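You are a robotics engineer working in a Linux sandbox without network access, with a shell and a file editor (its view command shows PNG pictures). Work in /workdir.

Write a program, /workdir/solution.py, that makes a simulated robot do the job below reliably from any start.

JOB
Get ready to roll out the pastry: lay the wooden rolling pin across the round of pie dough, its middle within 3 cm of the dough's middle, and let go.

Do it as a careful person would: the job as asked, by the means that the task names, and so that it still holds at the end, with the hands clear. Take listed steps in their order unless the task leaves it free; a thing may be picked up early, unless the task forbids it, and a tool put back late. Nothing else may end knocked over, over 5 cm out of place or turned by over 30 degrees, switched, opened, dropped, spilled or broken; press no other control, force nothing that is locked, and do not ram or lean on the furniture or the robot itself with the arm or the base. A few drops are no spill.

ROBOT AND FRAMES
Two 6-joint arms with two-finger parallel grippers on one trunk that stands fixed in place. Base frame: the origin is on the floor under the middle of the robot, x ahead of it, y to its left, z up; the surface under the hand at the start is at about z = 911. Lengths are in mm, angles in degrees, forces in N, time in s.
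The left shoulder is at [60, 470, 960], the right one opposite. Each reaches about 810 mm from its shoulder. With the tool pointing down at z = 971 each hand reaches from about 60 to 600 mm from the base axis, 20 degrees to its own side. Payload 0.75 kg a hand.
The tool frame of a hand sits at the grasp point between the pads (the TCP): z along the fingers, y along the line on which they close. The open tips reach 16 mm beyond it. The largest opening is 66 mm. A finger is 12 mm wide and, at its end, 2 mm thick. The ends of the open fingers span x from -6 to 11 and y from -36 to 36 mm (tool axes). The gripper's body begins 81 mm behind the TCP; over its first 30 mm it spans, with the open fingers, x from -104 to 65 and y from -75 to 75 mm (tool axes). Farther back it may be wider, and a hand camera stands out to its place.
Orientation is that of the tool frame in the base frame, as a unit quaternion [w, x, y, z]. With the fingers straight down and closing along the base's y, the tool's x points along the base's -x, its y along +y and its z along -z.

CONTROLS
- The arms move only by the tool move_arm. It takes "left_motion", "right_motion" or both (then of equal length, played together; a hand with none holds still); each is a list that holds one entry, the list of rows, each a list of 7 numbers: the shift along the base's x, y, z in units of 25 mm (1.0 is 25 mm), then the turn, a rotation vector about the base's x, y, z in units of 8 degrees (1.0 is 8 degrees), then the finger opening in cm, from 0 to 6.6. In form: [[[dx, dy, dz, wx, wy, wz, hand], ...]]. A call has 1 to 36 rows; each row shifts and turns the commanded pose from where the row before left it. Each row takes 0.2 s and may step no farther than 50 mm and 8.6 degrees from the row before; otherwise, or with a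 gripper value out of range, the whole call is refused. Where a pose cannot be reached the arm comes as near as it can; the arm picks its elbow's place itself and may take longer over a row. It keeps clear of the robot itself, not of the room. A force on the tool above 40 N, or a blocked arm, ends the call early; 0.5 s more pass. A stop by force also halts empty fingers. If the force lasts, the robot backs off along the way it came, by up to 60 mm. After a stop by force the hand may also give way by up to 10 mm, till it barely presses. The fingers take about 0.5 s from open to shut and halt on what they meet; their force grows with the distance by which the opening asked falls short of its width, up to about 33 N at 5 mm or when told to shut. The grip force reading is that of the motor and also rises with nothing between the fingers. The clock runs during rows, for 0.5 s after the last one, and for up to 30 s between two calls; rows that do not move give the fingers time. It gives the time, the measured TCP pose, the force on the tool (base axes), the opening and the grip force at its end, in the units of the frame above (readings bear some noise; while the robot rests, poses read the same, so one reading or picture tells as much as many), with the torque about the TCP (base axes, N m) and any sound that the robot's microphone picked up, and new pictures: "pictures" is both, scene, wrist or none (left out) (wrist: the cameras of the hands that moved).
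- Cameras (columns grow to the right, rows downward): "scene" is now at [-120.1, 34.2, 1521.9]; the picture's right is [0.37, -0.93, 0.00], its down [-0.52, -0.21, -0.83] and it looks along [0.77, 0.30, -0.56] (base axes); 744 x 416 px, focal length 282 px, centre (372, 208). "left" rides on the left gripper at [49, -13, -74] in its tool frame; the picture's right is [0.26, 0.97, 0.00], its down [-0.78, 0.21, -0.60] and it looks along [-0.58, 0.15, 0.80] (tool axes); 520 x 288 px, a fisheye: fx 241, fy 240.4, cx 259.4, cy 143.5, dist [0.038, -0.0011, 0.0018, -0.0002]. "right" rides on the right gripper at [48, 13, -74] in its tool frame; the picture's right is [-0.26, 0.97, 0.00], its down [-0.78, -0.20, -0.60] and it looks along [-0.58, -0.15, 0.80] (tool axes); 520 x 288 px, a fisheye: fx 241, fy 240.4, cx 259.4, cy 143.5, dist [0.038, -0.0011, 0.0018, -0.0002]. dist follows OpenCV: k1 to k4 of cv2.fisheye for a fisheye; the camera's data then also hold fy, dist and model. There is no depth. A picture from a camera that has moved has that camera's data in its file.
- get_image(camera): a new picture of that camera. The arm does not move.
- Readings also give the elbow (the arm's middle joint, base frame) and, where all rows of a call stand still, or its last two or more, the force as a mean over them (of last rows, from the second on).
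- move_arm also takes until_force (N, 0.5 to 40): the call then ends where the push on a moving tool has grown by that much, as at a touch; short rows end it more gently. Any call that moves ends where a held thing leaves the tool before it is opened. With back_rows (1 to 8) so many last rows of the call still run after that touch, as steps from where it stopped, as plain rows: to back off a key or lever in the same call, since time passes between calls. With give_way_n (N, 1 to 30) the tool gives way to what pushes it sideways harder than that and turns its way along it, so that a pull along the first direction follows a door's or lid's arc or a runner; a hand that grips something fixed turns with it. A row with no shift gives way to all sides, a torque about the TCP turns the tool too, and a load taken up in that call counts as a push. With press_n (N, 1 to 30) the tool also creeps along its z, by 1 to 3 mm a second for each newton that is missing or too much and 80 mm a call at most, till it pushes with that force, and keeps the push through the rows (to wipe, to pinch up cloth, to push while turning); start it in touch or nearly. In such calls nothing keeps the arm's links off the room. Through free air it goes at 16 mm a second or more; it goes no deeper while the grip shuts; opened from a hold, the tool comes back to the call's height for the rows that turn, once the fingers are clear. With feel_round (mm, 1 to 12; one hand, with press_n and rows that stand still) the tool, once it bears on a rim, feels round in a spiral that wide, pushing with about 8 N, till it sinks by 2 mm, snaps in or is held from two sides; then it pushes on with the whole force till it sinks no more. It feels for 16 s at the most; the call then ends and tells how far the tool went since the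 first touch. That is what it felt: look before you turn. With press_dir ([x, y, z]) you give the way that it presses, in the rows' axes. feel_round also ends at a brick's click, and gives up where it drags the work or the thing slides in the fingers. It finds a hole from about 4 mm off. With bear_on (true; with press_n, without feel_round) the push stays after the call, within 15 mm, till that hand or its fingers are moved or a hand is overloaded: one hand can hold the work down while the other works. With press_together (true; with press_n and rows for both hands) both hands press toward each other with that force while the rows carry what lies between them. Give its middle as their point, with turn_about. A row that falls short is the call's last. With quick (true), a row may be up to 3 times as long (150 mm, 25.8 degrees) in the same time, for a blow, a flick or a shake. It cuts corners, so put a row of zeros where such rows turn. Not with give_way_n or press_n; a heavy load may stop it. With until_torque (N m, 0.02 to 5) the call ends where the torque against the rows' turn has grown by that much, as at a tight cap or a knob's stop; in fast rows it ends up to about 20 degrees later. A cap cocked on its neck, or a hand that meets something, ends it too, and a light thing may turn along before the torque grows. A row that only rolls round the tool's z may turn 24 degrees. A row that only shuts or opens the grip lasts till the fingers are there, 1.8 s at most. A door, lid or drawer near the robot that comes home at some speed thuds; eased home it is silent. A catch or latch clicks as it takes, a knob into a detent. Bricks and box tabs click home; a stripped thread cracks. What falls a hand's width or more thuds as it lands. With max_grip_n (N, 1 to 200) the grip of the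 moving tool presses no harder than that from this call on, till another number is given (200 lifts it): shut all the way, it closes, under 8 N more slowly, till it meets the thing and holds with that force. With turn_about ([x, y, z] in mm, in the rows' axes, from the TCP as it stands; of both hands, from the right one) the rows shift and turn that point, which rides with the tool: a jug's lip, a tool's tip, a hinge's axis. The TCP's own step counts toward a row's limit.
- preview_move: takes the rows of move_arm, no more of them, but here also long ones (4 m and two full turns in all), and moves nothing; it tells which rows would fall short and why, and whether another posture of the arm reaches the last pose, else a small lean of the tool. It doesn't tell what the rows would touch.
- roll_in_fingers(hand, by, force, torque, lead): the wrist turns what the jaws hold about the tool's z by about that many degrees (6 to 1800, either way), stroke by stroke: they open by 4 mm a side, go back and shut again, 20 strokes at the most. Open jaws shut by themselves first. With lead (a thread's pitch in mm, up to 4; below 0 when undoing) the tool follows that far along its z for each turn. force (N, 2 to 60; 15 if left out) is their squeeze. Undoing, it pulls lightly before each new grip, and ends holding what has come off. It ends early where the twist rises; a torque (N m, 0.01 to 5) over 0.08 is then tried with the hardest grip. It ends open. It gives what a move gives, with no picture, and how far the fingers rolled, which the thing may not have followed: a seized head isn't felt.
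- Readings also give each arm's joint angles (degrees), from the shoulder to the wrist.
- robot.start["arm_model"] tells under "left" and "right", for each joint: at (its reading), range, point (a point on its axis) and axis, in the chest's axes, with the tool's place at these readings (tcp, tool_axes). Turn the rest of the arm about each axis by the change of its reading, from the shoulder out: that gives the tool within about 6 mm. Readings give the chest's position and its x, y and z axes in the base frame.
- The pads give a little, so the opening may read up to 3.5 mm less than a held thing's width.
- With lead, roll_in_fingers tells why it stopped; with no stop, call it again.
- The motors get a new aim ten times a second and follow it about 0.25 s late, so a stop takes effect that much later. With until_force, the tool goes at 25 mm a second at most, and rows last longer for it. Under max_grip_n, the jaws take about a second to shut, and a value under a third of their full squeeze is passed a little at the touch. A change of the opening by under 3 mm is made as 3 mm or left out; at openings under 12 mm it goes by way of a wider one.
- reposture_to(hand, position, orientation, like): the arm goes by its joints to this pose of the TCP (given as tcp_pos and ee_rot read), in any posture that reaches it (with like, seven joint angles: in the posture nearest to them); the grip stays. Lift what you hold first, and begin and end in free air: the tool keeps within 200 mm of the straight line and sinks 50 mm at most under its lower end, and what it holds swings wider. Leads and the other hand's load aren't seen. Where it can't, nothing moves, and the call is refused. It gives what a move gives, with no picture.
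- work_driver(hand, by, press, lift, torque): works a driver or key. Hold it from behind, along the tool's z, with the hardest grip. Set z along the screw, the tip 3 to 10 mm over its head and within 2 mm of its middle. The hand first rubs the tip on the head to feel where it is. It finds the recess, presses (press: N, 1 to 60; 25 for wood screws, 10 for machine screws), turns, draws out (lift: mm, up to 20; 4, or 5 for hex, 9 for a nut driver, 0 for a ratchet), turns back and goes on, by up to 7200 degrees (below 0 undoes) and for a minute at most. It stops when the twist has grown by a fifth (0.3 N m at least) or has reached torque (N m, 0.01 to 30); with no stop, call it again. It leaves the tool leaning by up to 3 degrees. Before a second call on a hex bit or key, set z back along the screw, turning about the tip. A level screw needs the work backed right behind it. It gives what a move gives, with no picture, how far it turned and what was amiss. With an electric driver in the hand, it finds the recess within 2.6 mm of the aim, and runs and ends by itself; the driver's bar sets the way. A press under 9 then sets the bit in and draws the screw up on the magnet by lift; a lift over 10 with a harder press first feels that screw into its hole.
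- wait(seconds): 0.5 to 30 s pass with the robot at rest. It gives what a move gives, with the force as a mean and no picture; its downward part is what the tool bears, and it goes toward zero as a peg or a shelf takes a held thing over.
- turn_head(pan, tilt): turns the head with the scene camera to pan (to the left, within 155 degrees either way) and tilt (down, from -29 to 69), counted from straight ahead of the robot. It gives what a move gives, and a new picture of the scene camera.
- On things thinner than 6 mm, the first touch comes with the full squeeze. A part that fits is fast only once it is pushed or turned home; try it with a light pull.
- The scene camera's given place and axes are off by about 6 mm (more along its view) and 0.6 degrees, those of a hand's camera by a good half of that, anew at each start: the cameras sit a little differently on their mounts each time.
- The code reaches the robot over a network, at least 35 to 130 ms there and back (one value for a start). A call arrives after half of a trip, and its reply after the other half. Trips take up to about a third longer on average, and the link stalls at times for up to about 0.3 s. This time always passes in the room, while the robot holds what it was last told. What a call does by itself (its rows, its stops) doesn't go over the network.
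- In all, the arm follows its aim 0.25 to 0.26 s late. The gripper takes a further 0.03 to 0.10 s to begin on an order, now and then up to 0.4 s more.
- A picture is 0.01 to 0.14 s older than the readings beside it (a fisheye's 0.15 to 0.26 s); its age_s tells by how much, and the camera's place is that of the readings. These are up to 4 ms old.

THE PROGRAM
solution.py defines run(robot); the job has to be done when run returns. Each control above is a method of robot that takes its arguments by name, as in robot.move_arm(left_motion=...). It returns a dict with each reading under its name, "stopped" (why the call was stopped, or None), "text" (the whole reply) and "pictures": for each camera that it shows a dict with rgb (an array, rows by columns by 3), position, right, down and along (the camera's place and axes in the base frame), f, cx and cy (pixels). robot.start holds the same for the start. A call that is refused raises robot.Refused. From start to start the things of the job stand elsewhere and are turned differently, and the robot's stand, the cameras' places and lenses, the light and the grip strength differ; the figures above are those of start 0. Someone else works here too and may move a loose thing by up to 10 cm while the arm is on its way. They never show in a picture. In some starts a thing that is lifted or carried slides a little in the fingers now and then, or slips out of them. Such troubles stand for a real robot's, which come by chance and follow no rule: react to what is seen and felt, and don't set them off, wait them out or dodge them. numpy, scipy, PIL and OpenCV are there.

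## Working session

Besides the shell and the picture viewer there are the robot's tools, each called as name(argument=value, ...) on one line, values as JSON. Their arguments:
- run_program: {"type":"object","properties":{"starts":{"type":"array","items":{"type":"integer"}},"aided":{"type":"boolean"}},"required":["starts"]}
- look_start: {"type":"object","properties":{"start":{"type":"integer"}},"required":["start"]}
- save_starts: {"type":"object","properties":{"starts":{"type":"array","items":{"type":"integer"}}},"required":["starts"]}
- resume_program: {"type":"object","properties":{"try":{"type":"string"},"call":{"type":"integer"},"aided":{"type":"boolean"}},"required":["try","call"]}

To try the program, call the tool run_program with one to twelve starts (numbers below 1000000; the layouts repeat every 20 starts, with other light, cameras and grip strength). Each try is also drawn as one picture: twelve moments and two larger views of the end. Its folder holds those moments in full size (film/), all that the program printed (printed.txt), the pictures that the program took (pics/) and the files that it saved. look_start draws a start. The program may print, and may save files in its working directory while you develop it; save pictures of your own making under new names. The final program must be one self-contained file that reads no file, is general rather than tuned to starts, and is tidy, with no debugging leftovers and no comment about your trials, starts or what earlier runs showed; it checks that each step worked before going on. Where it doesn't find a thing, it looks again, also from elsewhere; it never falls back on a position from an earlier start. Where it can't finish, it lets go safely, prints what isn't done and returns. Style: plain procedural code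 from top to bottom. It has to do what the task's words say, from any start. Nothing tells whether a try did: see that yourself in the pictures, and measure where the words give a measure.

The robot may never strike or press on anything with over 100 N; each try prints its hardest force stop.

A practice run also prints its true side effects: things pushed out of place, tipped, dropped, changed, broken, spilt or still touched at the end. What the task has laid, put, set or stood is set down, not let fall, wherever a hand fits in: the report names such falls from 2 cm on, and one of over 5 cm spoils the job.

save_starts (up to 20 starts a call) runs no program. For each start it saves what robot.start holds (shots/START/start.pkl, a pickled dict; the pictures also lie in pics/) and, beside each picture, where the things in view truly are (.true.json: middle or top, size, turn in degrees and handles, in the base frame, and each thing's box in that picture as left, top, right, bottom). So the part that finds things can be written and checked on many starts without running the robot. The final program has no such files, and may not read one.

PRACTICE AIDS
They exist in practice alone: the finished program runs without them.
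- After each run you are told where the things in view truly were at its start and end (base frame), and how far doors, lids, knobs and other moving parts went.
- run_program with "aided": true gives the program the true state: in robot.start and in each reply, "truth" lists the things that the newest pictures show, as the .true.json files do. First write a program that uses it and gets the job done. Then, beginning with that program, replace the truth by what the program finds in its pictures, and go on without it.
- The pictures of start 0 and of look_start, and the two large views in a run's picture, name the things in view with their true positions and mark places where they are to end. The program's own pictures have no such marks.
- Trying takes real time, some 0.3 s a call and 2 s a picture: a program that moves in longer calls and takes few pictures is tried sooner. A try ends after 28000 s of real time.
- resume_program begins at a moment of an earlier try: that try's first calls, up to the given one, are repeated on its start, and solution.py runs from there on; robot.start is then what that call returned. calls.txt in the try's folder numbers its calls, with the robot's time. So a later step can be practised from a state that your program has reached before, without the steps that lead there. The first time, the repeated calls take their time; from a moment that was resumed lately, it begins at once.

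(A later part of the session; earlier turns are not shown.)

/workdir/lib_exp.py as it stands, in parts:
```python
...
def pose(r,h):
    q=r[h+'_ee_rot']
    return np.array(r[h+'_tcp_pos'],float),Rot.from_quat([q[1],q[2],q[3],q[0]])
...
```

run_program(starts=[20,21,22,23,24,25,26,27,28,29,30,31], aided=true)

```text
start 20: the program ran to its end; ended at 9 s after 5 calls; force stops 0; side effects: none; picture: runs/006_start20/film.png
truly, at the start (base frame, mm): rolling pin middle [406.0, 145.0, 931.0], turned -90.0 degrees; pie dough middle [577.0, 127.0, 918.0]; front left hob knob middle [388.0, -428.0, 924.0], turned to 0.0 degrees (shut 0.0, open 180.0); back left hob knob middle [388.0, -518.0, 924.0], turned to 0.0 degrees (shut 0.0, open 180.0); back right hob knob middle [388.0, -608.0, 924.0], turned to 0.0 degrees (shut 0.0, open 180.0); front right hob knob middle [388.0, -698.0, 924.0], turned to 0.0 degrees (shut 0.0, open 180.0); oven mode dial middle [224.0, -362.0, 817.0], turned to 0.0 degrees (shut 0.0, open 270.0); hob grate middle [624.0, -384.0, 931.0], turned -90.0 degrees; oven temperature dial middle [224.0, -702.0, 817.0], turned to 0.0 degrees (shut 0.0, open 260.0)
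truly, at the end (base frame, mm): rolling pin middle [406.0, 145.0, 931.0], turned -90.0 degrees; pie dough middle [577.0, 127.0, 918.0]; baking unit top drawer middle [481.0, 240.0, 744.0], slid to 0.0 (shut 0.0, open 420.0); cherry pie middle [579.0, 570.0, 939.0], turned -90.0 degrees; white pie dish middle [579.0, 570.0, 932.0], turned -90.0 degrees; front left hob knob middle [388.0, -428.0, 924.0], turned to 0.0 degrees (shut 0.0, open 180.0); oven mode dial middle [224.0, -362.0, 817.0], turned to 0.0 degrees (shut 0.0, open 270.0); hob grate middle [624.0, -384.0, 931.0], turned -90.0 degrees
truly, parts that move: front left hob knob turns from 0 (shut) to 180 (open) degrees: 0 at the start, 0 to 0 on the way, 0 at the end; back left hob knob turns from 0 (shut) to 180 (open) degrees: 0 at the start, 0 to 0 on the way, 0 at the end; back right hob knob turns from 0 (shut) to 180 (open) degrees: 0 at the start, 0 to 0 on the way, 0 at the end; front right hob knob turns from 0 (shut) to 180 (open) degrees: 0 at the start, 0 to 0 on the way, 0 at the end; oven mode dial turns from 0 (shut) to 270 (open) degrees: 0 at the start, 0 to 0 on the way, 0 at the end; oven temperature dial turns from 0 (shut) to 260 (open) degrees: 0 at the start, 0 to 0 on the way, 0 at the end; baking unit top drawer slides from 0 (shut) to 420 (open) mm: 0 at the start, 0 to 0 on the way, 0 at the end

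start 21: the program ran to its end; ended at 10 s after 5 calls; force stops 0; side effects: none; picture: runs/006_start21/film.png
truly, at the start (base frame, mm): rolling pin middle [391.0, -6.0, 931.0], turned -90.0 degrees; pie dough middle [669.0, -50.0, 918.0]; baking unit top drawer middle [481.0, 140.0, 744.0], slid to 0.0 (shut 0.0, open 420.0); oven mode dial middle [224.0, -462.0, 817.0], turned to 0.0 degrees (shut 0.0, open 270.0)
truly, at the end (base frame, mm): rolling pin middle [391.0, -6.0, 931.0], turned -90.0 degrees; pie dough middle [669.0, -50.0, 918.0]; baking unit top drawer middle [481.0, 140.0, 744.0], slid to 0.0 (shut 0.0, open 420.0); front left hob knob middle [388.0, -528.0, 924.0], turned to 0.0 degrees (shut 0.0, open 180.0); cherry pie middle [575.0, 470.0, 939.0], turned -90.0 degrees; white pie dish middle [575.0, 470.0, 932.0], turned -90.0 degrees; oven mode dial middle [224.0, -462.0, 817.0], turned to 0.0 degrees (shut 0.0, open 270.0); hob grate middle [623.0, -484.0, 931.0], turned -90.0 degrees; back left hob knob middle [388.0, -618.0, 924.0], turned to 0.0 degrees (shut 0.0, open 180.0)
truly, parts that move: baking unit top drawer slides from 0 (shut) to 420 (open) mm: 0 at the start, 0 to 0 on the way, 0 at the end; oven mode dial turns from 0 (shut) to 270 (open) degrees: 0 at the start, 0 to 0 on the way, 0 at the end; front left hob knob turns from 0 (shut) to 180 (open) degrees: 0 at the start, 0 to 0 on the way, 0 at the end; back left hob knob turns from 0 (shut) to 180 (open) degrees: 0 at the start, 0 to 0 on the way, 0 at the end; back right hob knob turns from 0 (shut) to 180 (open) degrees: 0 at the start, 0 to 0 on the way, 0 at the end; front right hob knob turns from 0 (shut) to 180 (open) degrees: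 0 at the start, 0 to 0 on the way, 0 at the end

start 22: the program ran to its end; ended at 10 s after 5 calls; force stops 0; side effects: none; picture: runs/006_start22/film.png
truly, at the start (base frame, mm): rolling pin middle [419.0, 81.0, 931.0], turned -90.0 degrees; pie dough middle [580.0, 181.0, 918.0]; cherry pie middle [485.0, 509.0, 939.0], turned -90.0 degrees; oven mode dial middle [274.0, -362.0, 817.0], turned to 0.0 degrees (shut 0.0, open 270.0); white pie dish middle [485.0, 509.0, 932.0], turned -90.0 degrees; front left hob knob middle [438.0, -428.0, 924.0], turned to 0.0 degrees (shut 0.0, open 180.0)
truly, at the end (base frame, mm): rolling pin middle [419.0, 81.0, 931.0], turned -90.0 degrees; pie dough middle [580.0, 181.0, 918.0]; cherry pie middle [485.0, 509.0, 939.0], turned -90.0 degrees; white pie dish middle [485.0, 509.0, 932.0], turned -90.0 degrees; baking unit top drawer middle [531.0, 240.0, 744.0], slid to 0.0 (shut 0.0, open 420.0); front left hob knob middle [438.0, -428.0, 924.0], turned to 0.0 degrees (shut 0.0, open 180.0); oven mode dial middle [274.0, -362.0, 817.0], turned to 0.0 degrees (shut 0.0, open 270.0); flour bowl middle [730.0, 469.0, 944.0], turned -90.0 degrees; hob grate middle [674.0, -384.0, 931.0], turned -90.0 degrees; pastry ruler middle [839.0, 298.0, 911.0], turned 165.0 degrees; back left hob knob middle [438.0, -518.0, 924.0], turned to 0.0 degrees (shut 0.0, open 180.0)
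truly, parts that move: oven mode dial turns from 0 (shut) to 270 (open) degrees: 0 at the start, 0 to 0 on the way, 0 at the end; front left hob knob turns from 0 (shut) to 180 (open) degrees: 0 at the start, 0 to 0 on the way, 0 at the end; back left hob knob turns from 0 (shut) to 180 (open) degrees: 0 at the start, 0 to 0 on the way, 0 at the end; back right hob knob turns from 0 (shut) to 180 (open) degrees: 0 at the start, 0 to 0 on the way, 0 at the end; front right hob knob turns from 0 (shut) to 180 (open) degrees: 0 at the start, 0 to 0 on the way, 0 at the end; oven temperature dial turns from 0 (shut) to 260 (open) degrees: 0 at the start, 0 to 0 on the way, 0 at the end; baking unit top drawer slides from 0 (shut) to 420 (open) mm: 0 at the start, 0 to 0 on the way, 0 at the end

start 23: the program ran to its end; ended at 10 s after 5 calls; force stops 0; side effects: none; picture: runs/006_start23/film.png
truly, at the start (base frame, mm): rolling pin middle [294.0, 49.0, 931.0], turned -90.0 degrees; pie dough middle [443.0, 77.0, 918.0]; oven mode dial middle [224.0, -362.0, 817.0], turned to 0.0 degrees (shut 0.0, open 270.0); front left hob knob middle [388.0, -428.0, 924.0], turned to 0.0 degrees (shut 0.0, open 180.0); baking unit top drawer middle [481.0, 240.0, 744.0], slid to 0.0 (shut 0.0, open 420.0); cherry pie middle [354.0, 570.0, 939.0], turned -90.0 degrees
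truly, at the end (base frame, mm): rolling pin middle [294.0, 49.0, 931.0], turned -90.0 degrees; pie dough middle [443.0, 77.0, 918.0]; oven mode dial middle [224.0, -362.0, 817.0], turned to 0.0 degrees (shut 0.0, open 270.0); baking unit top drawer middle [481.0, 240.0, 744.0], slid to 0.0 (shut 0.0, open 420.0); front left hob knob middle [388.0, -428.0, 924.0], turned to 0.0 degrees (shut 0.0, open 180.0); cherry pie middle [354.0, 570.0, 939.0], turned -90.0 degrees; white pie dish middle [354.0, 570.0, 932.0], turned -90.0 degrees; back left hob knob middle [388.0, -518.0, 924.0], turned to 0.0 degrees (shut 0.0, open 180.0); hob grate middle [624.0, -384.0, 931.0], turned -90.0 degrees; flour bowl middle [599.0, 530.0, 944.0], turned -90.0 degrees
truly, parts that move: oven mode dial turns from 0 (shut) to 270 (open) degrees: 0 at the start, 0 to 0 on the way, 0 at the end; front left hob knob turns from 0 (shut) to 180 (open) degrees: 0 at the start, 0 to 0 on the way, 0 at the end; baking unit top drawer slides from 0 (shut) to 420 (open) mm: 0 at the start, 0 to 0 on the way, 0 at the end; back left hob knob turns from 0 (shut) to 180 (open) degrees: 0 at the start, 0 to 0 on the way, 0 at the end; back right hob knob turns from 0 (shut) to 180 (open) degrees: 0 at the start, 0 to 0 on the way, 0 at the end; front right hob knob turns from 0 (shut) to 180 (open) degrees: 0 at the start, 0 to 0 on the way, 0 at the end; oven temperature dial turns from 0 (shut) to 260 (open) degrees: 0 at the start, 0 to 0 on the way, 0 at the end

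start 24: the program ran to its end; ended at 10 s after 5 calls; force stops 0; side effects: none; picture: runs/006_start24/film.png
truly, at the start (base frame, mm): rolling pin middle [342.0, 82.0, 931.0], turned -90.0 degrees; pie dough middle [494.0, 89.0, 918.0]; cherry pie middle [435.0, 515.0, 939.0], turned -90.0 degrees; white pie dish middle [435.0, 515.0, 932.0], turned -90.0 degrees; baking unit top drawer middle [481.0, 240.0, 744.0], slid to 0.0 (shut 0.0, open 420.0); oven mode dial middle [224.0, -362.0, 817.0], turned to 0.0 degrees (shut 0.0, open 270.0); front left hob knob middle [388.0, -428.0, 924.0], turned to 0.0 degrees (shut 0.0, open 180.0)
truly, at the end (base frame, mm): rolling pin middle [342.0, 82.0, 931.0], turned -90.0 degrees; pie dough middle [494.0, 89.0, 918.0]; cherry pie middle [435.0, 515.0, 939.0], turned -90.0 degrees; baking unit top drawer middle [481.0, 240.0, 744.0], slid to 0.0 (shut 0.0, open 420.0); white pie dish middle [435.0, 515.0, 932.0], turned -90.0 degrees; oven mode dial middle [224.0, -362.0, 817.0], turned to 0.0 degrees (shut 0.0, open 270.0); front left hob knob middle [388.0, -428.0, 924.0], turned to 0.0 degrees (shut 0.0, open 180.0); flour bowl middle [680.0, 475.0, 944.0], turned -90.0 degrees; hob grate middle [624.0, -384.0, 931.0], turned -90.0 degrees; back left hob knob middle [388.0, -518.0, 924.0], turned to 0.0 degrees (shut 0.0, open 180.0)
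truly, parts that move: baking unit top drawer slides from 0 (shut) to 420 (open) mm: 0 at the start, 0 to 0 on the way, 0 at the end; oven mode dial turns from 0 (shut) to 270 (open) degrees: 0 at the start, 0 to 0 on the way, 0 at the end; front left hob knob turns from 0 (shut) to 180 (open) degrees: 0 at the start, 0 to 0 on the way, 0 at the end; back left hob knob turns from 0 (shut) to 180 (open) degrees: 0 at the start, 0 to 0 on the way, 0 at the end; back right hob knob turns from 0 (shut) to 180 (open) degrees: 0 at the start, 0 to 0 on the way, 0 at the end; front right hob knob turns from 0 (shut) to 180 (open) degrees: 0 at the start, 0 to 0 on the way, 0 at the end; oven temperature dial turns from 0 (shut) to 260 (open) degrees: 0 at the start, 0 to 0 on the way, 0 at the end

start 25: the program ran to its end; ended at 10 s after 5 calls; force stops 0; side effects: none; picture: runs/006_start25/film.png
truly, at the start (base frame, mm): rolling pin middle [431.0, 60.0, 931.0], turned -90.0 degrees; pie dough middle [594.0, 193.0, 918.0]; baking unit top drawer middle [481.0, 190.0, 744.0], slid to 0.0 (shut 0.0, open 420.0); cherry pie middle [483.0, 520.0, 939.0], turned -90.0 degrees; white pie dish middle [483.0, 520.0, 932.0], turned -90.0 degrees
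truly, at the end (base frame, mm): rolling pin middle [431.0, 60.0, 931.0], turned -90.0 degrees; pie dough middle [594.0, 193.0, 918.0]; baking unit top drawer middle [481.0, 190.0, 744.0], slid to 0.0 (shut 0.0, open 420.0); cherry pie middle [483.0, 520.0, 939.0], turned -90.0 degrees; white pie dish middle [483.0, 520.0, 932.0], turned -90.0 degrees; front left hob knob middle [388.0, -478.0, 924.0], turned to 0.0 degrees (shut 0.0, open 180.0); hob grate middle [624.0, -434.0, 931.0], turned -90.0 degrees; flour bowl middle [728.0, 480.0, 944.0], turned -90.0 degrees; oven mode dial middle [224.0, -412.0, 817.0], turned to 0.0 degrees (shut 0.0, open 270.0); pastry ruler middle [837.0, 310.0, 911.0], turned 165.0 degrees
truly, parts that move: baking unit top drawer slides from 0 (shut) to 420 (open) mm: 0 at the start, 0 to 0 on the way, 0 at the end; front left hob knob turns from 0 (shut) to 180 (open) degrees: 0 at the start, 0 to 0 on the way, 0 at the end; back left hob knob turns from 0 (shut) to 180 (open) degrees: 0 at the start, 0 to 0 on the way, 0 at the end; back right hob knob turns from 0 (shut) to 180 (open) degrees: 0 at the start, 0 to 0 on the way, 0 at the end; oven mode dial turns from 0 (shut) to 270 (open) degrees: 0 at the start, 0 to 0 on the way, 0 at the end; front right hob knob turns from 0 (shut) to 180 (open) degrees: 0 at the start, 0 to 0 on the way, 0 at the end; oven temperature dial turns from 0 (shut) to 260 (open) degrees: 0 at the start, 0 to 0 on the way, 0 at the end

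start 26: the program ran to its end; ended at 9 s after 5 calls; force stops 0; side effects: none; picture: runs/006_start26/film.png
truly, at the start (base frame, mm): rolling pin middle [333.0, 53.0, 931.0], turned -90.0 degrees; pie dough middle [554.0, 19.0, 918.0]; cherry pie middle [386.0, 470.0, 939.0], turned -90.0 degrees; white pie dish middle [386.0, 470.0, 932.0], turned -90.0 degrees; baking unit top drawer middle [481.0, 140.0, 744.0], slid to 0.0 (shut 0.0, open 420.0)
truly, at the end (base frame, mm): rolling pin middle [333.0, 53.0, 931.0], turned -90.0 degrees; pie dough middle [554.0, 19.0, 918.0]; cherry pie middle [386.0, 470.0, 939.0], turned -90.0 degrees; white pie dish middle [386.0, 470.0, 932.0], turned -90.0 degrees; baking unit top drawer middle [481.0, 140.0, 744.0], slid to 0.0 (shut 0.0, open 420.0); flour bowl middle [631.0, 430.0, 944.0], turned -90.0 degrees; oven mode dial middle [224.0, -462.0, 817.0], turned to 0.0 degrees (shut 0.0, open 270.0); front left hob knob middle [388.0, -528.0, 924.0], turned to 0.0 degrees (shut 0.0, open 180.0); pastry ruler middle [739.0, 260.0, 911.0], turned 165.0 degrees; egg wash ramekin middle [591.0, 575.0, 933.0], turned -90.0 degrees
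truly, parts that move: baking unit top drawer slides from 0 (shut) to 420 (open) mm: 0 at the start, 0 to 0 on the way, 0 at the end; front left hob knob turns from 0 (shut) to 180 (open) degrees: 0 at the start, 0 to 0 on the way, 0 at the end; back left hob knob turns from 0 (shut) to 180 (open) degrees: 0 at the start, 0 to 0 on the way, 0 at the end; back right hob knob turns from 0 (shut) to 180 (open) degrees: 0 at the start, 0 to 0 on the way, 0 at the end; oven mode dial turns from 0 (shut) to 270 (open) degrees: 0 at the start, 0 to 0 on the way, 0 at the end; front right hob knob turns from 0 (shut) to 180 (open) degrees: 0 at the start, 0 to 0 on the way, 0 at the end

start 27: the program ran to its end; ended at 9 s after 5 calls; force stops 0; side effects: none; picture: runs/006_start27/film.png
truly, at the start (base frame, mm): rolling pin middle [300.0, 161.0, 931.0], turned -90.0 degrees; pie dough middle [599.0, 116.0, 918.0]; back right hob knob middle [388.0, -508.0, 924.0], turned to 0.0 degrees (shut 0.0, open 180.0); back left hob knob middle [388.0, -418.0, 924.0], turned to 0.0 degrees (shut 0.0, open 180.0); front right hob knob middle [388.0, -598.0, 924.0], turned to 0.0 degrees (shut 0.0, open 180.0); front left hob knob middle [388.0, -328.0, 924.0], turned to 0.0 degrees (shut 0.0, open 180.0); oven temperature dial middle [224.0, -602.0, 817.0], turned to 0.0 degrees (shut 0.0, open 260.0); oven mode dial middle [224.0, -262.0, 817.0], turned to 0.0 degrees (shut 0.0, open 270.0); hob grate middle [624.0, -642.0, 931.0], turned -90.0 degrees; cherry pie middle [435.0, 631.0, 939.0], turned -90.0 degrees; hob grate middle [624.0, -284.0, 931.0], turned -90.0 degrees; white pie dish middle [435.0, 631.0, 932.0], turned -90.0 degrees
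truly, at the end (base frame, mm): rolling pin middle [300.0, 161.0, 931.0], turned -90.0 degrees; pie dough middle [599.0, 116.0, 918.0]; oven mode dial middle [224.0, -262.0, 817.0], turned to 0.0 degrees (shut 0.0, open 270.0); baking unit top drawer middle [481.0, 340.0, 744.0], slid to 0.0 (shut 0.0, open 420.0); cherry pie middle [435.0, 631.0, 939.0], turned -90.0 degrees; white pie dish middle [435.0, 631.0, 932.0], turned -90.0 degrees; front left hob knob middle [388.0, -328.0, 924.0], turned to 0.0 degrees (shut 0.0, open 180.0); hob grate middle [624.0, -284.0, 931.0], turned -90.0 degrees
truly, parts that move: back right hob knob turns from 0 (shut) to 180 (open) degrees: 0 at the start, 0 to 0 on the way, 0 at the end; back left hob knob turns from 0 (shut) to 180 (open) degrees: 0 at the start, 0 to 0 on the way, 0 at the end; front right hob knob turns from 0 (shut) to 180 (open) degrees: 0 at the start, 0 to 0 on the way, 0 at the end; front left hob knob turns from 0 (shut) to 180 (open) degrees: 0 at the start, 0 to 0 on the way, 0 at the end; oven temperature dial turns from 0 (shut) to 260 (open) degrees: 0 at the start, 0 to 0 on the way, 0 at the end; oven mode dial turns from 0 (shut) to 270 (open) degrees: 0 at the start, 0 to 0 on the way, 0 at the end; baking unit top drawer slides from 0 (shut) to 420 (open) mm: 0 at the start, 0 to 0 on the way, 0 at the end

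start 28: the program ran to its end; ended at 9 s after 5 calls; force stops 0; side effects: none; picture: runs/006_start28/film.png
truly, at the start (base frame, mm): rolling pin middle [425.0, 84.0, 931.0], turned -90.0 degrees; pie dough middle [587.0, 179.0, 918.0]; front left hob knob middle [388.0, -428.0, 924.0], turned to 0.0 degrees (shut 0.0, open 180.0); back left hob knob middle [388.0, -518.0, 924.0], turned to 0.0 degrees (shut 0.0, open 180.0); back right hob knob middle [388.0, -608.0, 924.0], turned to 0.0 degrees (shut 0.0, open 180.0); cherry pie middle [486.0, 570.0, 939.0], turned -90.0 degrees; white pie dish middle [486.0, 570.0, 932.0], turned -90.0 degrees; front right hob knob middle [388.0, -698.0, 924.0], turned to 0.0 degrees (shut 0.0, open 180.0); oven mode dial middle [224.0, -362.0, 817.0], turned to 0.0 degrees (shut 0.0, open 270.0); baking unit top drawer middle [481.0, 240.0, 744.0], slid to 0.0 (shut 0.0, open 420.0); hob grate middle [624.0, -384.0, 931.0], turned -90.0 degrees; oven temperature dial middle [224.0, -702.0, 817.0], turned to 0.0 degrees (shut 0.0, open 260.0); flour bowl middle [731.0, 530.0, 944.0], turned -90.0 degrees
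truly, at the end (base frame, mm): rolling pin middle [425.0, 84.0, 931.0], turned -90.0 degrees; pie dough middle [587.0, 179.0, 918.0]; baking unit top drawer middle [481.0, 240.0, 744.0], slid to 0.0 (shut 0.0, open 420.0); cherry pie middle [486.0, 570.0, 939.0], turned -90.0 degrees; white pie dish middle [486.0, 570.0, 932.0], turned -90.0 degrees; front left hob knob middle [388.0, -428.0, 924.0], turned to 0.0 degrees (shut 0.0, open 180.0); hob grate middle [624.0, -384.0, 931.0], turned -90.0 degrees; oven mode dial middle [224.0, -362.0, 817.0], turned to 0.0 degrees (shut 0.0, open 270.0); flour bowl middle [731.0, 530.0, 944.0], turned -90.0 degrees; pastry ruler middle [840.0, 360.0, 911.0], turned 165.0 degrees; back left hob knob middle [388.0, -518.0, 924.0], turned to 0.0 degrees (shut 0.0, open 180.0)
truly, parts that move: front left hob knob turns from 0 (shut) to 180 (open) degrees: 0 at the start, 0 to 0 on the way, 0 at the end; back left hob knob turns from 0 (shut) to 180 (open) degrees: 0 at the start, 0 to 0 on the way, 0 at the end; back right hob knob turns from 0 (shut) to 180 (open) degrees: 0 at the start, 0 to 0 on the way, 0 at the end; front right hob knob turns from 0 (shut) to 180 (open) degrees: 0 at the start, 0 to 0 on the way, 0 at the end; oven mode dial turns from 0 (shut) to 270 (open) degrees: 0 at the start, 0 to 0 on the way, 0 at the end; baking unit top drawer slides from 0 (shut) to 420 (open) mm: 0 at the start, 0 to 0 on the way, 0 at the end; oven temperature dial turns from 0 (shut) to 260 (open) degrees: 0 at the start, 0 to 0 on the way, 0 at the end

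start 29: the program ran to its end; ended at 10 s after 5 calls; force stops 0; side effects: none; picture: runs/006_start29/film.png
truly, at the start (base frame, mm): rolling pin middle [327.0, 148.0, 931.0], turned -90.0 degrees; pie dough middle [563.0, 89.0, 918.0]; front left hob knob middle [388.0, -378.0, 924.0], turned to 0.0 degrees (shut 0.0, open 180.0); oven mode dial middle [224.0, -312.0, 817.0], turned to 0.0 degrees (shut 0.0, open 270.0); baking unit top drawer middle [481.0, 290.0, 744.0], slid to 0.0 (shut 0.0, open 420.0)
truly, at the end (base frame, mm): rolling pin middle [327.0, 148.0, 931.0], turned -90.0 degrees; pie dough middle [563.0, 89.0, 918.0]; baking unit top drawer middle [481.0, 290.0, 744.0], slid to 0.0 (shut 0.0, open 420.0); cherry pie middle [377.0, 620.0, 939.0], turned -90.0 degrees; white pie dish middle [377.0, 620.0, 932.0], turned -90.0 degrees; oven mode dial middle [224.0, -312.0, 817.0], turned to 0.0 degrees (shut 0.0, open 270.0); front left hob knob middle [388.0, -378.0, 924.0], turned to 0.0 degrees (shut 0.0, open 180.0); flour bowl middle [622.0, 580.0, 944.0], turned -90.0 degrees; hob grate middle [624.0, -334.0, 931.0], turned -90.0 degrees; pastry ruler middle [731.0, 410.0, 911.0], turned 165.0 degrees; back left hob knob middle [388.0, -468.0, 924.0], turned to 0.0 degrees (shut 0.0, open 180.0)
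truly, parts that move: front left hob knob turns from 0 (shut) to 180 (open) degrees: 0 at the start, 0 to 0 on the way, 0 at the end; oven mode dial turns from 0 (shut) to 270 (open) degrees: 0 at the start, 0 to 0 on the way, 0 at the end; baking unit top drawer slides from 0 (shut) to 420 (open) mm: 0 at the start, 0 to 0 on the way, 0 at the end; back left hob knob turns from 0 (shut) to 180 (open) degrees: 0 at the start, 0 to 0 on the way, 0 at the end; back right hob knob turns from 0 (shut) to 180 (open) degrees: 0 at the start, 0 to 0 on the way, 0 at the end; front right hob knob turns from 0 (shut) to 180 (open) degrees: 0 at the start, 0 to 0 on the way, 0 at the end; oven temperature dial turns from 0 (shut) to 260 (open) degrees: 0 at the start, 0 to 0 on the way, 0 at the end

start 30: the program ran to its end; ended at 10 s after 5 calls; force stops 0; side effects: none; picture: runs/006_start30/film.png
truly, at the start (base frame, mm): rolling pin middle [354.0, 161.0, 931.0], turned -90.0 degrees; pie dough middle [558.0, 78.0, 918.0]; cherry pie middle [371.0, 570.0, 939.0], turned -90.0 degrees; white pie dish middle [371.0, 570.0, 932.0], turned -90.0 degrees; baking unit top drawer middle [481.0, 240.0, 744.0], slid to 0.0 (shut 0.0, open 420.0); flour bowl middle [616.0, 530.0, 944.0], turned -90.0 degrees; oven mode dial middle [224.0, -362.0, 817.0], turned to 0.0 degrees (shut 0.0, open 270.0); front left hob knob middle [388.0, -428.0, 924.0], turned to 0.0 degrees (shut 0.0, open 180.0)
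truly, at the end (base frame, mm): rolling pin middle [354.0, 161.0, 931.0], turned -90.0 degrees; pie dough middle [558.0, 78.0, 918.0]; cherry pie middle [371.0, 570.0, 939.0], turned -90.0 degrees; white pie dish middle [371.0, 570.0, 932.0], turned -90.0 degrees; baking unit top drawer middle [481.0, 240.0, 744.0], slid to 0.0 (shut 0.0, open 420.0); flour bowl middle [616.0, 530.0, 944.0], turned -90.0 degrees; oven mode dial middle [224.0, -362.0, 817.0], turned to 0.0 degrees (shut 0.0, open 270.0); front left hob knob middle [388.0, -428.0, 924.0], turned to 0.0 degrees (shut 0.0, open 180.0); pastry ruler middle [725.0, 360.0, 911.0], turned 165.0 degrees; egg wash ramekin middle [576.0, 675.0, 933.0], turned -90.0 degrees; hob grate middle [623.0, -384.0, 931.0], turned -90.0 degrees
truly, parts that move: baking unit top drawer slides from 0 (shut) to 420 (open) mm: 0 at the start, 0 to 0 on the way, 0 at the end; oven mode dial turns from 0 (shut) to 270 (open) degrees: 0 at the start, 0 to 0 on the way, 0 at the end; front left hob knob turns from 0 (shut) to 180 (open) degrees: 0 at the start, 0 to 0 on the way, 0 at the end; back left hob knob turns from 0 (shut) to 180 (open) degrees: 0 at the start, 0 to 0 on the way, 0 at the end; back right hob knob turns from 0 (shut) to 180 (open) degrees: 0 at the start, 0 to 0 on the way, 0 at the end; front right hob knob turns from 0 (shut) to 180 (open) degrees: 0 at the start, 0 to 0 on the way, 0 at the end; oven temperature dial turns from 0 (shut) to 260 (open) degrees: 0 at the start, 0 to 0 on the way, 0 at the end

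start 31: the program ran to its end; ended at 9 s after 5 calls; force stops 0; side effects: none; picture: runs/006_start31/film.png
truly, at the start (base frame, mm): rolling pin middle [444.0, 116.0, 931.0], turned -90.0 degrees; pie dough middle [563.0, 249.0, 918.0]; front left hob knob middle [388.0, -428.0, 924.0], turned to 0.0 degrees (shut 0.0, open 180.0); back left hob knob middle [388.0, -518.0, 924.0], turned to 0.0 degrees (shut 0.0, open 180.0); back right hob knob middle [388.0, -608.0, 924.0], turned to 0.0 degrees (shut 0.0, open 180.0); front right hob knob middle [388.0, -698.0, 924.0], turned to 0.0 degrees (shut 0.0, open 180.0); oven mode dial middle [224.0, -362.0, 817.0], turned to 0.0 degrees (shut 0.0, open 270.0); cherry pie middle [475.0, 570.0, 939.0], turned -90.0 degrees; hob grate middle [624.0, -384.0, 931.0], turned -90.0 degrees; white pie dish middle [475.0, 570.0, 932.0], turned -90.0 degrees; oven temperature dial middle [224.0, -702.0, 817.0], turned to 0.0 degrees (shut 0.0, open 260.0); baking unit top drawer middle [481.0, 240.0, 744.0], slid to 0.0 (shut 0.0, open 420.0)
truly, at the end (base frame, mm): rolling pin middle [444.0, 116.0, 931.0], turned -90.0 degrees; pie dough middle [563.0, 249.0, 918.0]; baking unit top drawer middle [481.0, 240.0, 744.0], slid to 0.0 (shut 0.0, open 420.0); cherry pie middle [475.0, 570.0, 939.0], turned -90.0 degrees; white pie dish middle [475.0, 570.0, 932.0], turned -90.0 degrees; front left hob knob middle [388.0, -428.0, 924.0], turned to 0.0 degrees (shut 0.0, open 180.0); hob grate middle [624.0, -384.0, 931.0], turned -90.0 degrees; oven mode dial middle [224.0, -362.0, 817.0], turned to 0.0 degrees (shut 0.0, open 270.0); flour bowl middle [720.0, 530.0, 944.0], turned -90.0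 degrees; back left hob knob middle [388.0, -518.0, 924.0], turned to 0.0 degrees (shut 0.0, open 180.0); pastry ruler middle [828.0, 360.0, 911.0], turned 165.0 degrees
truly, parts that move: front left hob knob turns from 0 (shut) to 180 (open) degrees: 0 at the start, 0 to 0 on the way, 0 at the end; back left hob knob turns from 0 (shut) to 180 (open) degrees: 0 at the start, 0 to 0 on the way, 0 at the end; back right hob knob turns from 0 (shut) to 180 (open) degrees: 0 at the start, 0 to 0 on the way, 0 at the end; front right hob knob turns from 0 (shut) to 180 (open) degrees: 0 at the start, 0 to 0 on the way, 0 at the end; oven mode dial turns from 0 (shut) to 270 (open) degrees: 0 at the start, 0 to 0 on the way, 0 at the end; oven temperature dial turns from 0 (shut) to 260 (open) degrees: 0 at the start, 0 to 0 on the way, 0 at the end; baking unit top drawer slides from 0 (shut) to 420 (open) mm: 0 at the start, 0 to 0 on the way, 0 at the end
```

```bash
cd /workdir; cat > data.py <<'E'
import pickle,json,glob,numpy as np
np.set_printoptions(precision=1,suppress=True,linewidth=200)
def shots():
    for s in sorted(int(p.split('/')[1]) for p in glob.glob('shots/*')):
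        d=pickle.load(open(f'shots/{s}/start.pkl','rb'));T={}
        for c in('scene','left','right'):
            for o in json.load(open(f'shots/{s}/pics/000_{c}.true.json'))['things']: T[o['name']]=o
        yield s,d,T
def logs(pat,tag=None):
    for f in sorted(glob.glob(f'runs/{pat}/log.pkl'),key=lambda f:(f[:8],int(f.split('start')[1].split('/')[0]))):
        for t,r in pickle.load(open(f,'rb')):
            if tag is None or t==tag: yield int(f.split('start')[1].split('/')[0]),r,{o['name']:o for o in r.get('truth',[])}
E
cat > t1.py <<'E'
from data import *
import cv2
from PIL import Image
def proj(c,P):
    d=P-c['position'];z=d@c['along']
    return (c['cx']+c['f']*(d@c['right'])/z).astype('f4'),(c['cy']+c['f']*(d@c['down'])/z).astype('f4')
X,Y=np.meshgrid(np.arange(950,200,-2.5),np.arange(750,-500,-2.5),indexing='ij')
out=[]
for s,r,T in logs('006*','park'):
    c=r['pictures']['scene']
    u,v=proj(c,np.dstack([X,Y,X*0+928]))
    im=cv2.remap(c['rgb'],u-.5,v-.5,cv2.INTER_LINEAR)
    L=np.log(cv2.GaussianBlur(im.astype('f4'),(0,0),1)+8)
    m=(X>300)&(X<750)&(abs(Y-100)<220)
    a=L[...,0]-L[...,1];b=L[...,1]-L[...,2]
    a0,b0=np.median(a[m]),np.median(b[m]);a-=a0;b-=b0
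    p=T['rolling pin']['centre'];d=T['pie dough']['centre']
    mp=(abs(X-p[0])<12)&(abs(Y-p[1])<230);md=np.hypot(X-d[0],Y-d[1])<40
    q=lambda x:np.percentile(x*100,[10,50,90]).round().astype(int)
    print(s,'wb %.2f %.2f'%(a0,b0),'pin',q(a[mp]),q(b[mp]),'dough',q(a[md]),q(b[md]),'marble',q(a[m]),q(b[m]),np.percentile(im[...,1][m],[2,50,98]))
    f=np.dstack([np.clip(a*600+40,0,255),np.clip(b*600+40,0,255),np.clip(-(a+b)*300+40,0,255)]).astype('u1')
    out.append(np.vstack([im,f]))
Image.fromarray(np.vstack([np.hstack([out[i] for i in (1,2,5)]),np.hstack([out[i] for i in (7,8,11)])])).save('pics/z.png')
E
python3 t1.py
```

```text
20 wb 0.02 -0.02 pin [16 20 22] [16 22 26] dough [5 7 8] [14 17 20] marble [-1  0 14] [-1  0 16] [ 60.5 189.  234. ]
21 wb 0.05 0.03 pin [16 20 22] [16 22 27] dough [5 7 8] [12 17 21] marble [-1  0 11] [-1  0 16] [ 49. 160. 201.]
22 wb -0.02 -0.03 pin [16 19 22] [17 23 28] dough [5 6 8] [12 16 20] marble [-2  0 15] [-2  0 18] [ 64. 167. 208.]
23 wb 0.01 -0.00 pin [16 18 21] [17 23 30] dough [4 8 9] [11 18 22] marble [-1  0  4] [-1  0  5] [129. 177. 206.]
24 wb 0.01 -0.03 pin [16 19 23] [18 24 29] dough [5 7 9] [13 17 20] marble [-1  0 14] [-1  0 18] [ 57. 159. 190.]
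25 wb -0.01 -0.08 pin [14 17 21] [15 21 27] dough [4 6 8] [12 15 19] marble [-3  0 13] [-2  0 16] [ 74. 178. 223.]
26 wb 0.01 -0.03 pin [18 22 24] [20 26 30] dough [4 6 8] [12 16 19] marble [-1  0 14] [-1  0 17] [ 56. 169. 211.]
27 wb -0.00 -0.05 pin [ 9 18 23] [ 9 20 31] dough [6 7 8] [15 17 21] marble [-1  0  8] [-2  0 17] [ 89. 165. 198.]
28 wb 0.06 0.02 pin [16 19 22] [18 24 28] dough [5 7 8] [13 17 21] marble [-1  0 15] [-1  0 18] [ 73. 160. 191.]
29 wb 0.01 -0.02 pin [16 19 21] [16 23 27] dough [5 7 9] [12 17 21] marble [-1  0  9] [-1  0 16] [101. 158. 186.]
30 wb 0.05 0.06 pin [15 19 21] [17 23 27] dough [4 6 8] [14 18 21] marble [-2  0 13] [-1  0 17] [ 72. 211. 249.]
31 wb 0.02 -0.04 pin [16 19 22] [17 23 27] dough [5 7 8] [12 17 20] marble [-1  0 15] [-1  0 17] [ 75. 207. 252.]
```

View /workdir/pics/z.png

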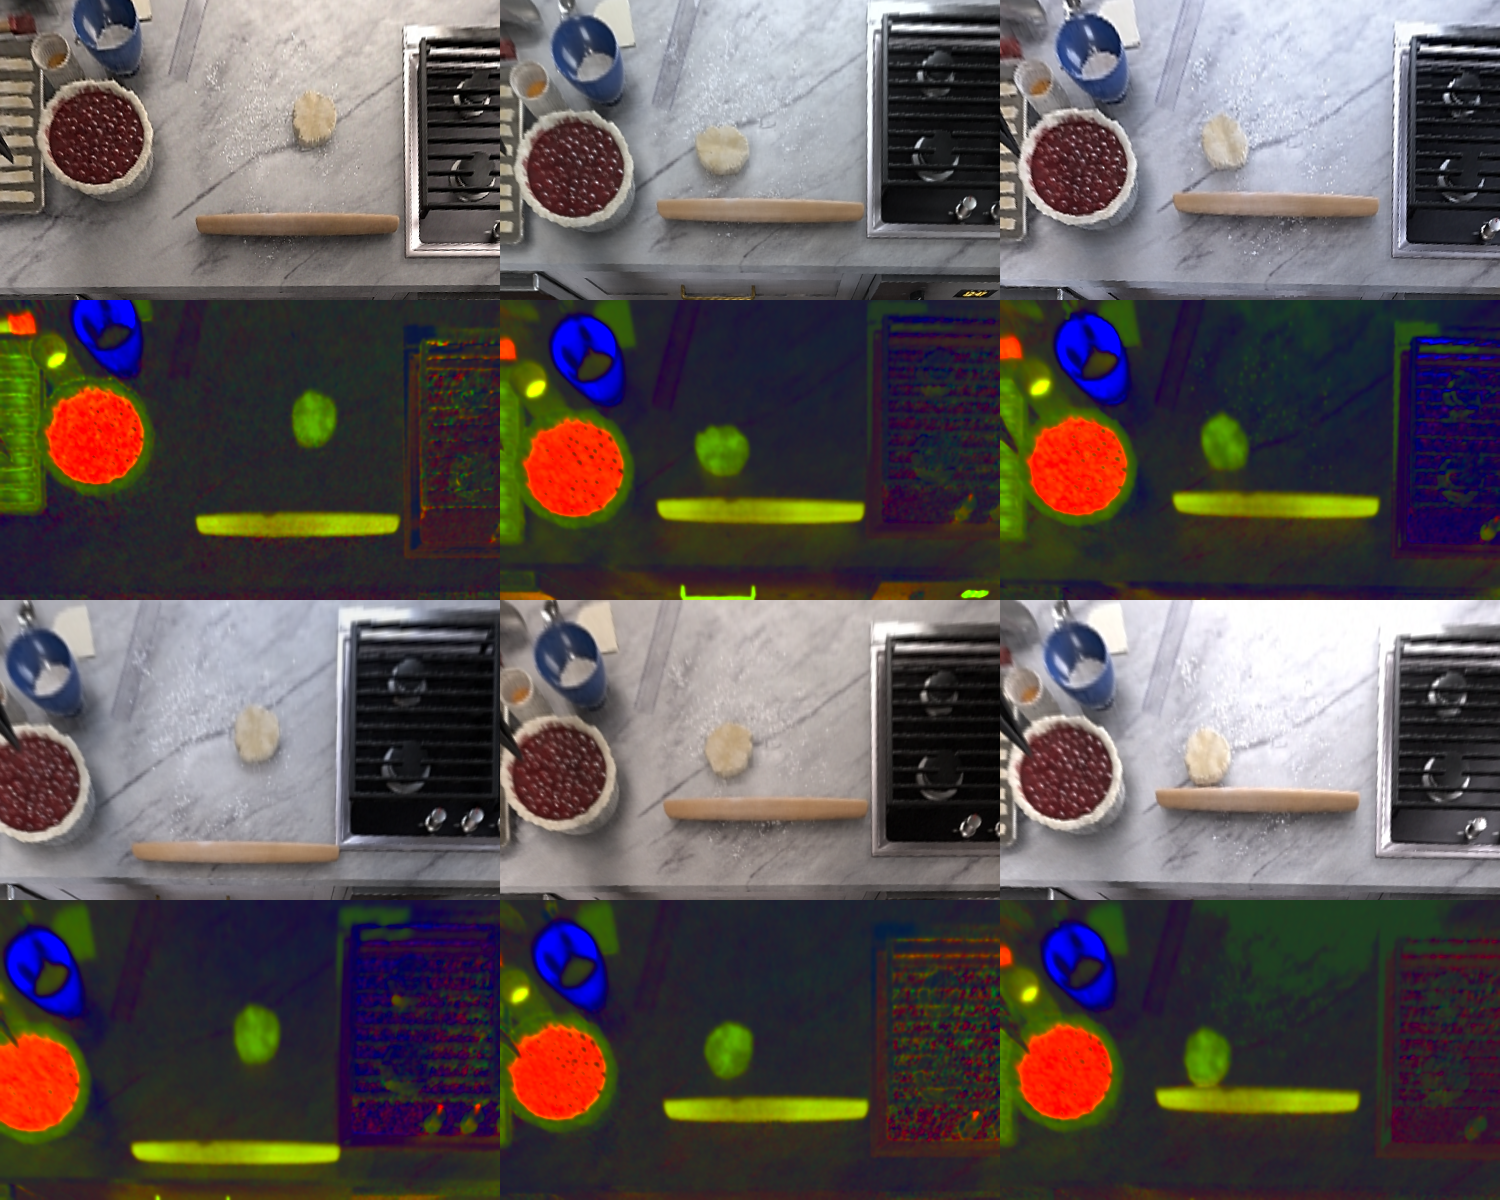

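save_starts(starts=[100,101,102,103,104,105,106,107,108,109,110,111,112,113,114,115,116,117,118,119])

```text
shots/100: start.pkl, pics/000_scene.true.json, pics/000_right.true.json, pics/000_left.true.json
shots/101: start.pkl, pics/000_scene.true.json, pics/000_right.true.json, pics/000_left.true.json
shots/102: start.pkl, pics/000_scene.true.json, pics/000_right.true.json, pics/000_left.true.json
shots/103: start.pkl, pics/000_scene.true.json, pics/000_right.true.json, pics/000_left.true.json
shots/104: start.pkl, pics/000_scene.true.json, pics/000_right.true.json, pics/000_left.true.json
shots/105: start.pkl, pics/000_scene.true.json, pics/000_right.true.json, pics/000_left.true.json
shots/106: start.pkl, pics/000_scene.true.json, pics/000_right.true.json, pics/000_left.true.json
shots/107: start.pkl, pics/000_scene.true.json, pics/000_right.true.json, pics/000_left.true.json
shots/108: start.pkl, pics/000_scene.true.json, pics/000_right.true.json, pics/000_left.true.json
shots/109: start.pkl, pics/000_scene.true.json, pics/000_right.true.json, pics/000_left.true.json
shots/110: start.pkl, pics/000_scene.true.json, pics/000_right.true.json, pics/000_left.true.json
shots/111: start.pkl, pics/000_scene.true.json, pics/000_right.true.json, pics/000_left.true.json
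shots/112: start.pkl, pics/000_scene.true.json, pics/000_right.true.json, pics/000_left.true.json
shots/113: start.pkl, pics/000_scene.true.json, pics/000_right.true.json, pics/000_left.true.json
shots/114: start.pkl, pics/000_scene.true.json, pics/000_right.true.json, pics/000_left.true.json
shots/115: start.pkl, pics/000_scene.true.json, pics/000_right.true.json, pics/000_left.true.json
shots/116: start.pkl, pics/000_scene.true.json, pics/000_right.true.json, pics/000_left.true.json
shots/117: start.pkl, pics/000_scene.true.json, pics/000_right.true.json, pics/000_left.true.json
shots/118: start.pkl, pics/000_scene.true.json, pics/000_right.true.json, pics/000_left.true.json
shots/119: start.pkl, pics/000_scene.true.json, pics/000_right.true.json, pics/000_left.true.json
```

save_starts(starts=[120,121,122,123,124,125,126,127,128,129,130,131,132,133,134,135,136,137,138,139])

```text
shots/120: start.pkl, pics/000_scene.true.json, pics/000_right.true.json, pics/000_left.true.json
shots/121: start.pkl, pics/000_scene.true.json, pics/000_right.true.json, pics/000_left.true.json
shots/122: start.pkl, pics/000_scene.true.json, pics/000_right.true.json, pics/000_left.true.json
shots/123: start.pkl, pics/000_scene.true.json, pics/000_right.true.json, pics/000_left.true.json
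shots/124: start.pkl, pics/000_scene.true.json, pics/000_right.true.json, pics/000_left.true.json
shots/125: start.pkl, pics/000_scene.true.json, pics/000_right.true.json, pics/000_left.true.json
shots/126: start.pkl, pics/000_scene.true.json, pics/000_right.true.json, pics/000_left.true.json
shots/127: start.pkl, pics/000_scene.true.json, pics/000_right.true.json, pics/000_left.true.json
shots/128: start.pkl, pics/000_scene.true.json, pics/000_right.true.json, pics/000_left.true.json
shots/129: start.pkl, pics/000_scene.true.json, pics/000_right.true.json, pics/000_left.true.json
shots/130: start.pkl, pics/000_scene.true.json, pics/000_right.true.json, pics/000_left.true.json
shots/131: start.pkl, pics/000_scene.true.json, pics/000_right.true.json, pics/000_left.true.json
shots/132: start.pkl, pics/000_scene.true.json, pics/000_right.true.json, pics/000_left.true.json
shots/133: start.pkl, pics/000_scene.true.json, pics/000_right.true.json, pics/000_left.true.json
shots/134: start.pkl, pics/000_scene.true.json, pics/000_right.true.json, pics/000_left.true.json
shots/135: start.pkl, pics/000_scene.true.json, pics/000_right.true.json, pics/000_left.true.json
shots/136: start.pkl, pics/000_scene.true.json, pics/000_right.true.json, pics/000_left.true.json
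shots/137: start.pkl, pics/000_scene.true.json, pics/000_right.true.json, pics/000_left.true.json
shots/138: start.pkl, pics/000_scene.true.json, pics/000_right.true.json, pics/000_left.true.json
shots/139: start.pkl, pics/000_scene.true.json, pics/000_right.true.json, pics/000_left.true.json
```

```bash
cd /workdir; cat > t2.py <<'E'
from data import *
from lib_exp import pose
import cv2
from PIL import Image
def fproj(c,P):
    d=(P-c['position'])@np.array([c['right'],c['down'],c['along']]).T
    r=np.hypot(d[...,0],d[...,1]);t=np.arctan2(r,d[...,2]);k=c['dist']
    td=t*(1+k[0]*t**2+k[1]*t**4+k[2]*t**6+k[3]*t**8)
    return np.stack([c['cx']+c['f']*td*d[...,0]/r,c['cy']+c['fy']*td*d[...,1]/r],-1)
if __name__=='__main__':
  out=[]
  for s,r,T in logs('006*','hover'):
    for h in('left','right'):
        c=r['pictures'][h];im=c['rgb'].copy();p,R=pose(r,h)
        if s<24: print(s,h,R.inv().apply(c['position']-p),np.round(R.inv().apply(c['along']),2).tolist(),c['f'])
        for y in(-33,33):
            q=fproj(c,p+R.apply([[-6,y,16],[6,y,16]]));cv2.line(im,tuple(q[0].astype(int)),tuple(q[1].astype(int)),(0,255,0),1)
        pc=np.array(T['rolling pin']['centre'])
        for t in np.linspace(-250,250,26):
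            rr=20.5-5*(abs(t)/250)**2
            for x in(-rr,rr):
                q=fproj(c,pc+[x,t,3]);cv2.circle(im,tuple(q.astype(int)),1,(255,0,0),-1)
        out.append(im)
  Image.fromarray(np.vstack([np.hstack(out[i:i+3]) for i in range(0,12,3)])).save('pics/z.png')
E
python3 t2.py
```

```text
20 left [ 50.4 -13.3 -73.8] [-0.58, 0.15, 0.8] 241.0
20 right [ 48.9  12.2 -74.3] [-0.58, -0.15, 0.8] 241.0
21 left [ 52.5 -13.7 -72.2] [-0.58, 0.15, 0.8] 241.0
21 right [ 49.1  12.8 -74.4] [-0.58, -0.15, 0.8] 241.0
22 left [ 50.5 -13.1 -73.7] [-0.58, 0.15, 0.8] 241.0
22 right [ 49.   12.8 -74.1] [-0.58, -0.15, 0.8] 241.0
23 left [ 50.1 -13.4 -73.8] [-0.58, 0.15, 0.8] 241.0
23 right [ 48.8  12.5 -74.1] [-0.58, -0.15, 0.8] 241.0
```

View /workdir/pics/z.png

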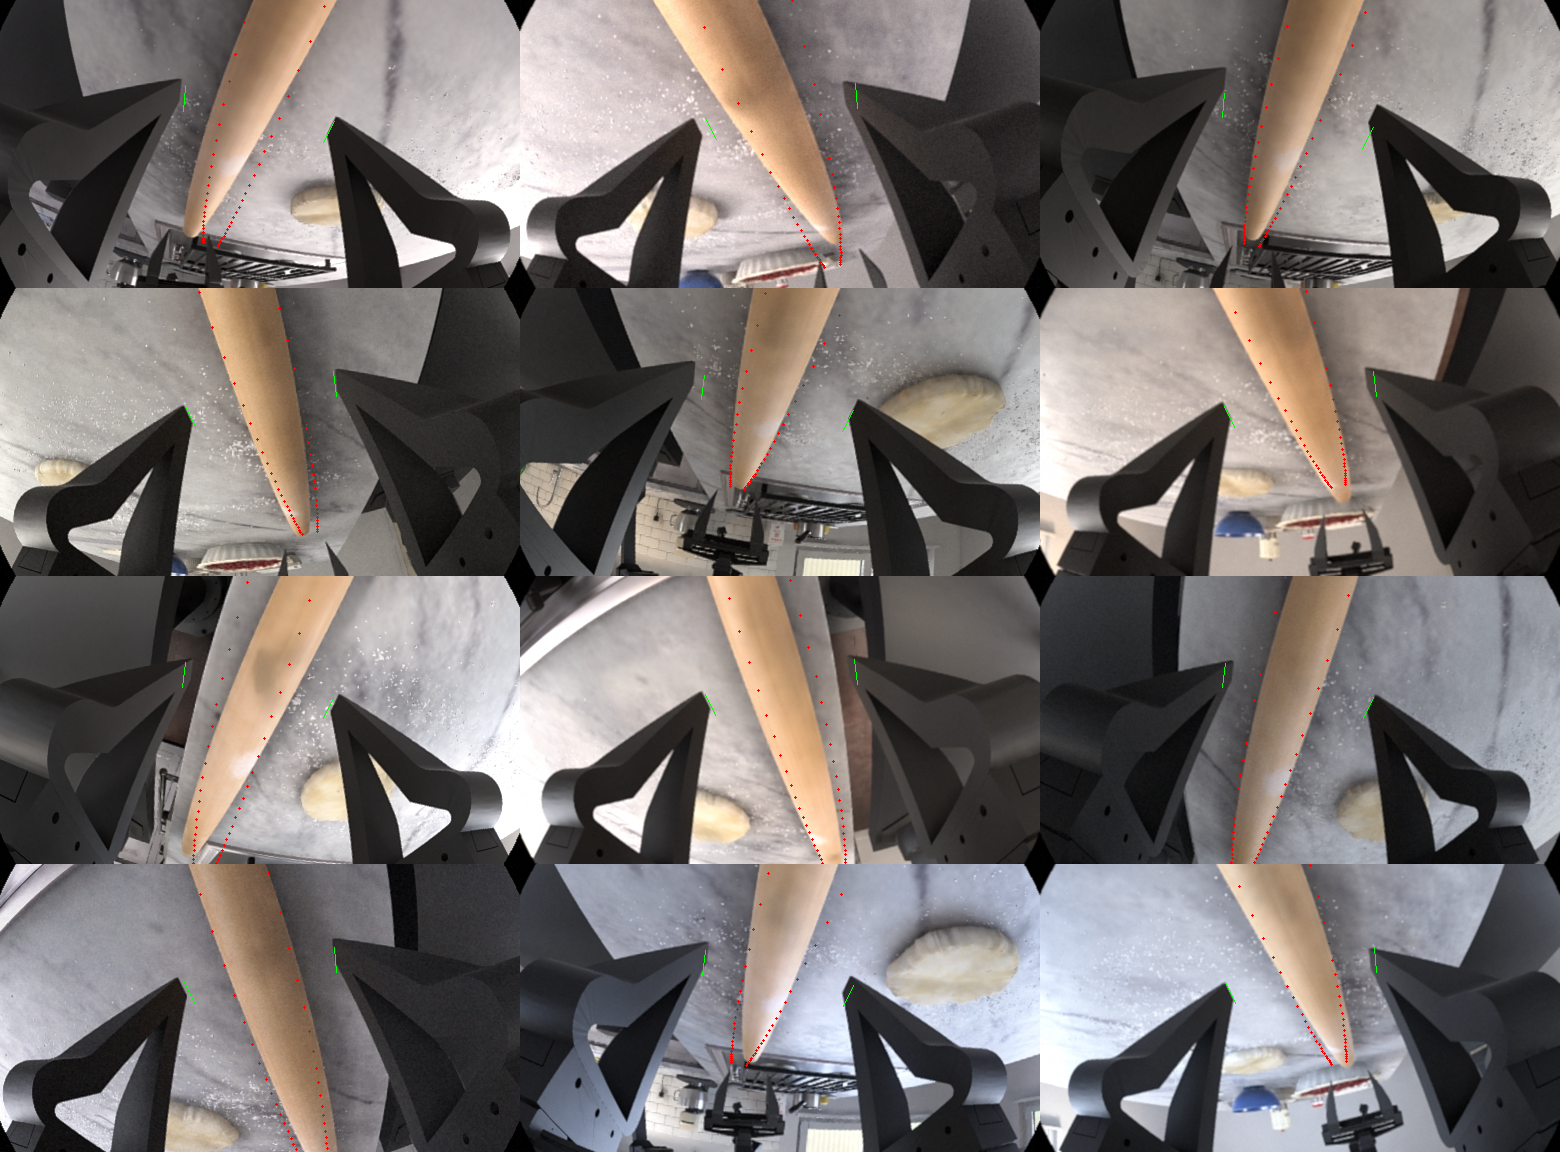

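```bash
cd /workdir; cat > t3.py <<'E'
from data import *
from lib_exp import pose
from t2 import fproj
import cv2
from PIL import Image
# median finger picture in the nominal tool frame, looked at on the inner-face planes
S=list(shots())
for h in('left','right'):
    P=np.array([pose(d,h)[1].inv().apply(d['pictures'][h]['position']-pose(d,h)[0]) for s,d,T in S]);print(h,P.mean(0),P.std(0))
    A=np.array([pose(d,h)[1].inv().apply(d['pictures'][h]['along']) for s,d,T in S]);print(A.std(0)*57,np.std([d['pictures'][h]['f'] for s,d,T in S]))
out=[]
for h in('left','right'):
    ims=[d['pictures'][h]['rgb'].mean(2) for s,d,T in S]+[r['pictures'][h]['rgb'].mean(2) for s,r,T in logs('006*','hover')]
    m=np.mean([i<80 for i in ims],0)
    np.save(f'mean_{h}.npy',m)
    v=cv2.applyColorMap((m*255).astype('u1'),cv2.COLORMAP_JET)[40:220,100:420]
    v=cv2.resize(v,None,fx=4,fy=4,interpolation=cv2.INTER_NEAREST)
    for x in range(100,420,20): cv2.line(v,((x-100)*4,0),((x-100)*4,720),(255,255,255),1);cv2.putText(v,str(x),((x-100)*4,12),0,.45,(255,255,255))
    for y in range(40,220,20): cv2.line(v,(0,(y-40)*4),(1280,(y-40)*4),(255,255,255),1);cv2.putText(v,str(y),(0,(y-40)*4+26),0,.45,(255,255,255))
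    out.append(v)
cv2.imwrite('pics/z.png',out[0])
E
python3 t3.py
```

```text
left [ 50.4 -13.2 -73.7] [0.2 0.2 0.2]
[0.1 0.1 0.1] 0.0
right [ 49.   12.6 -74.3] [0.3 0.2 0.3]
[0.1 0.1 0. ] 0.0
```

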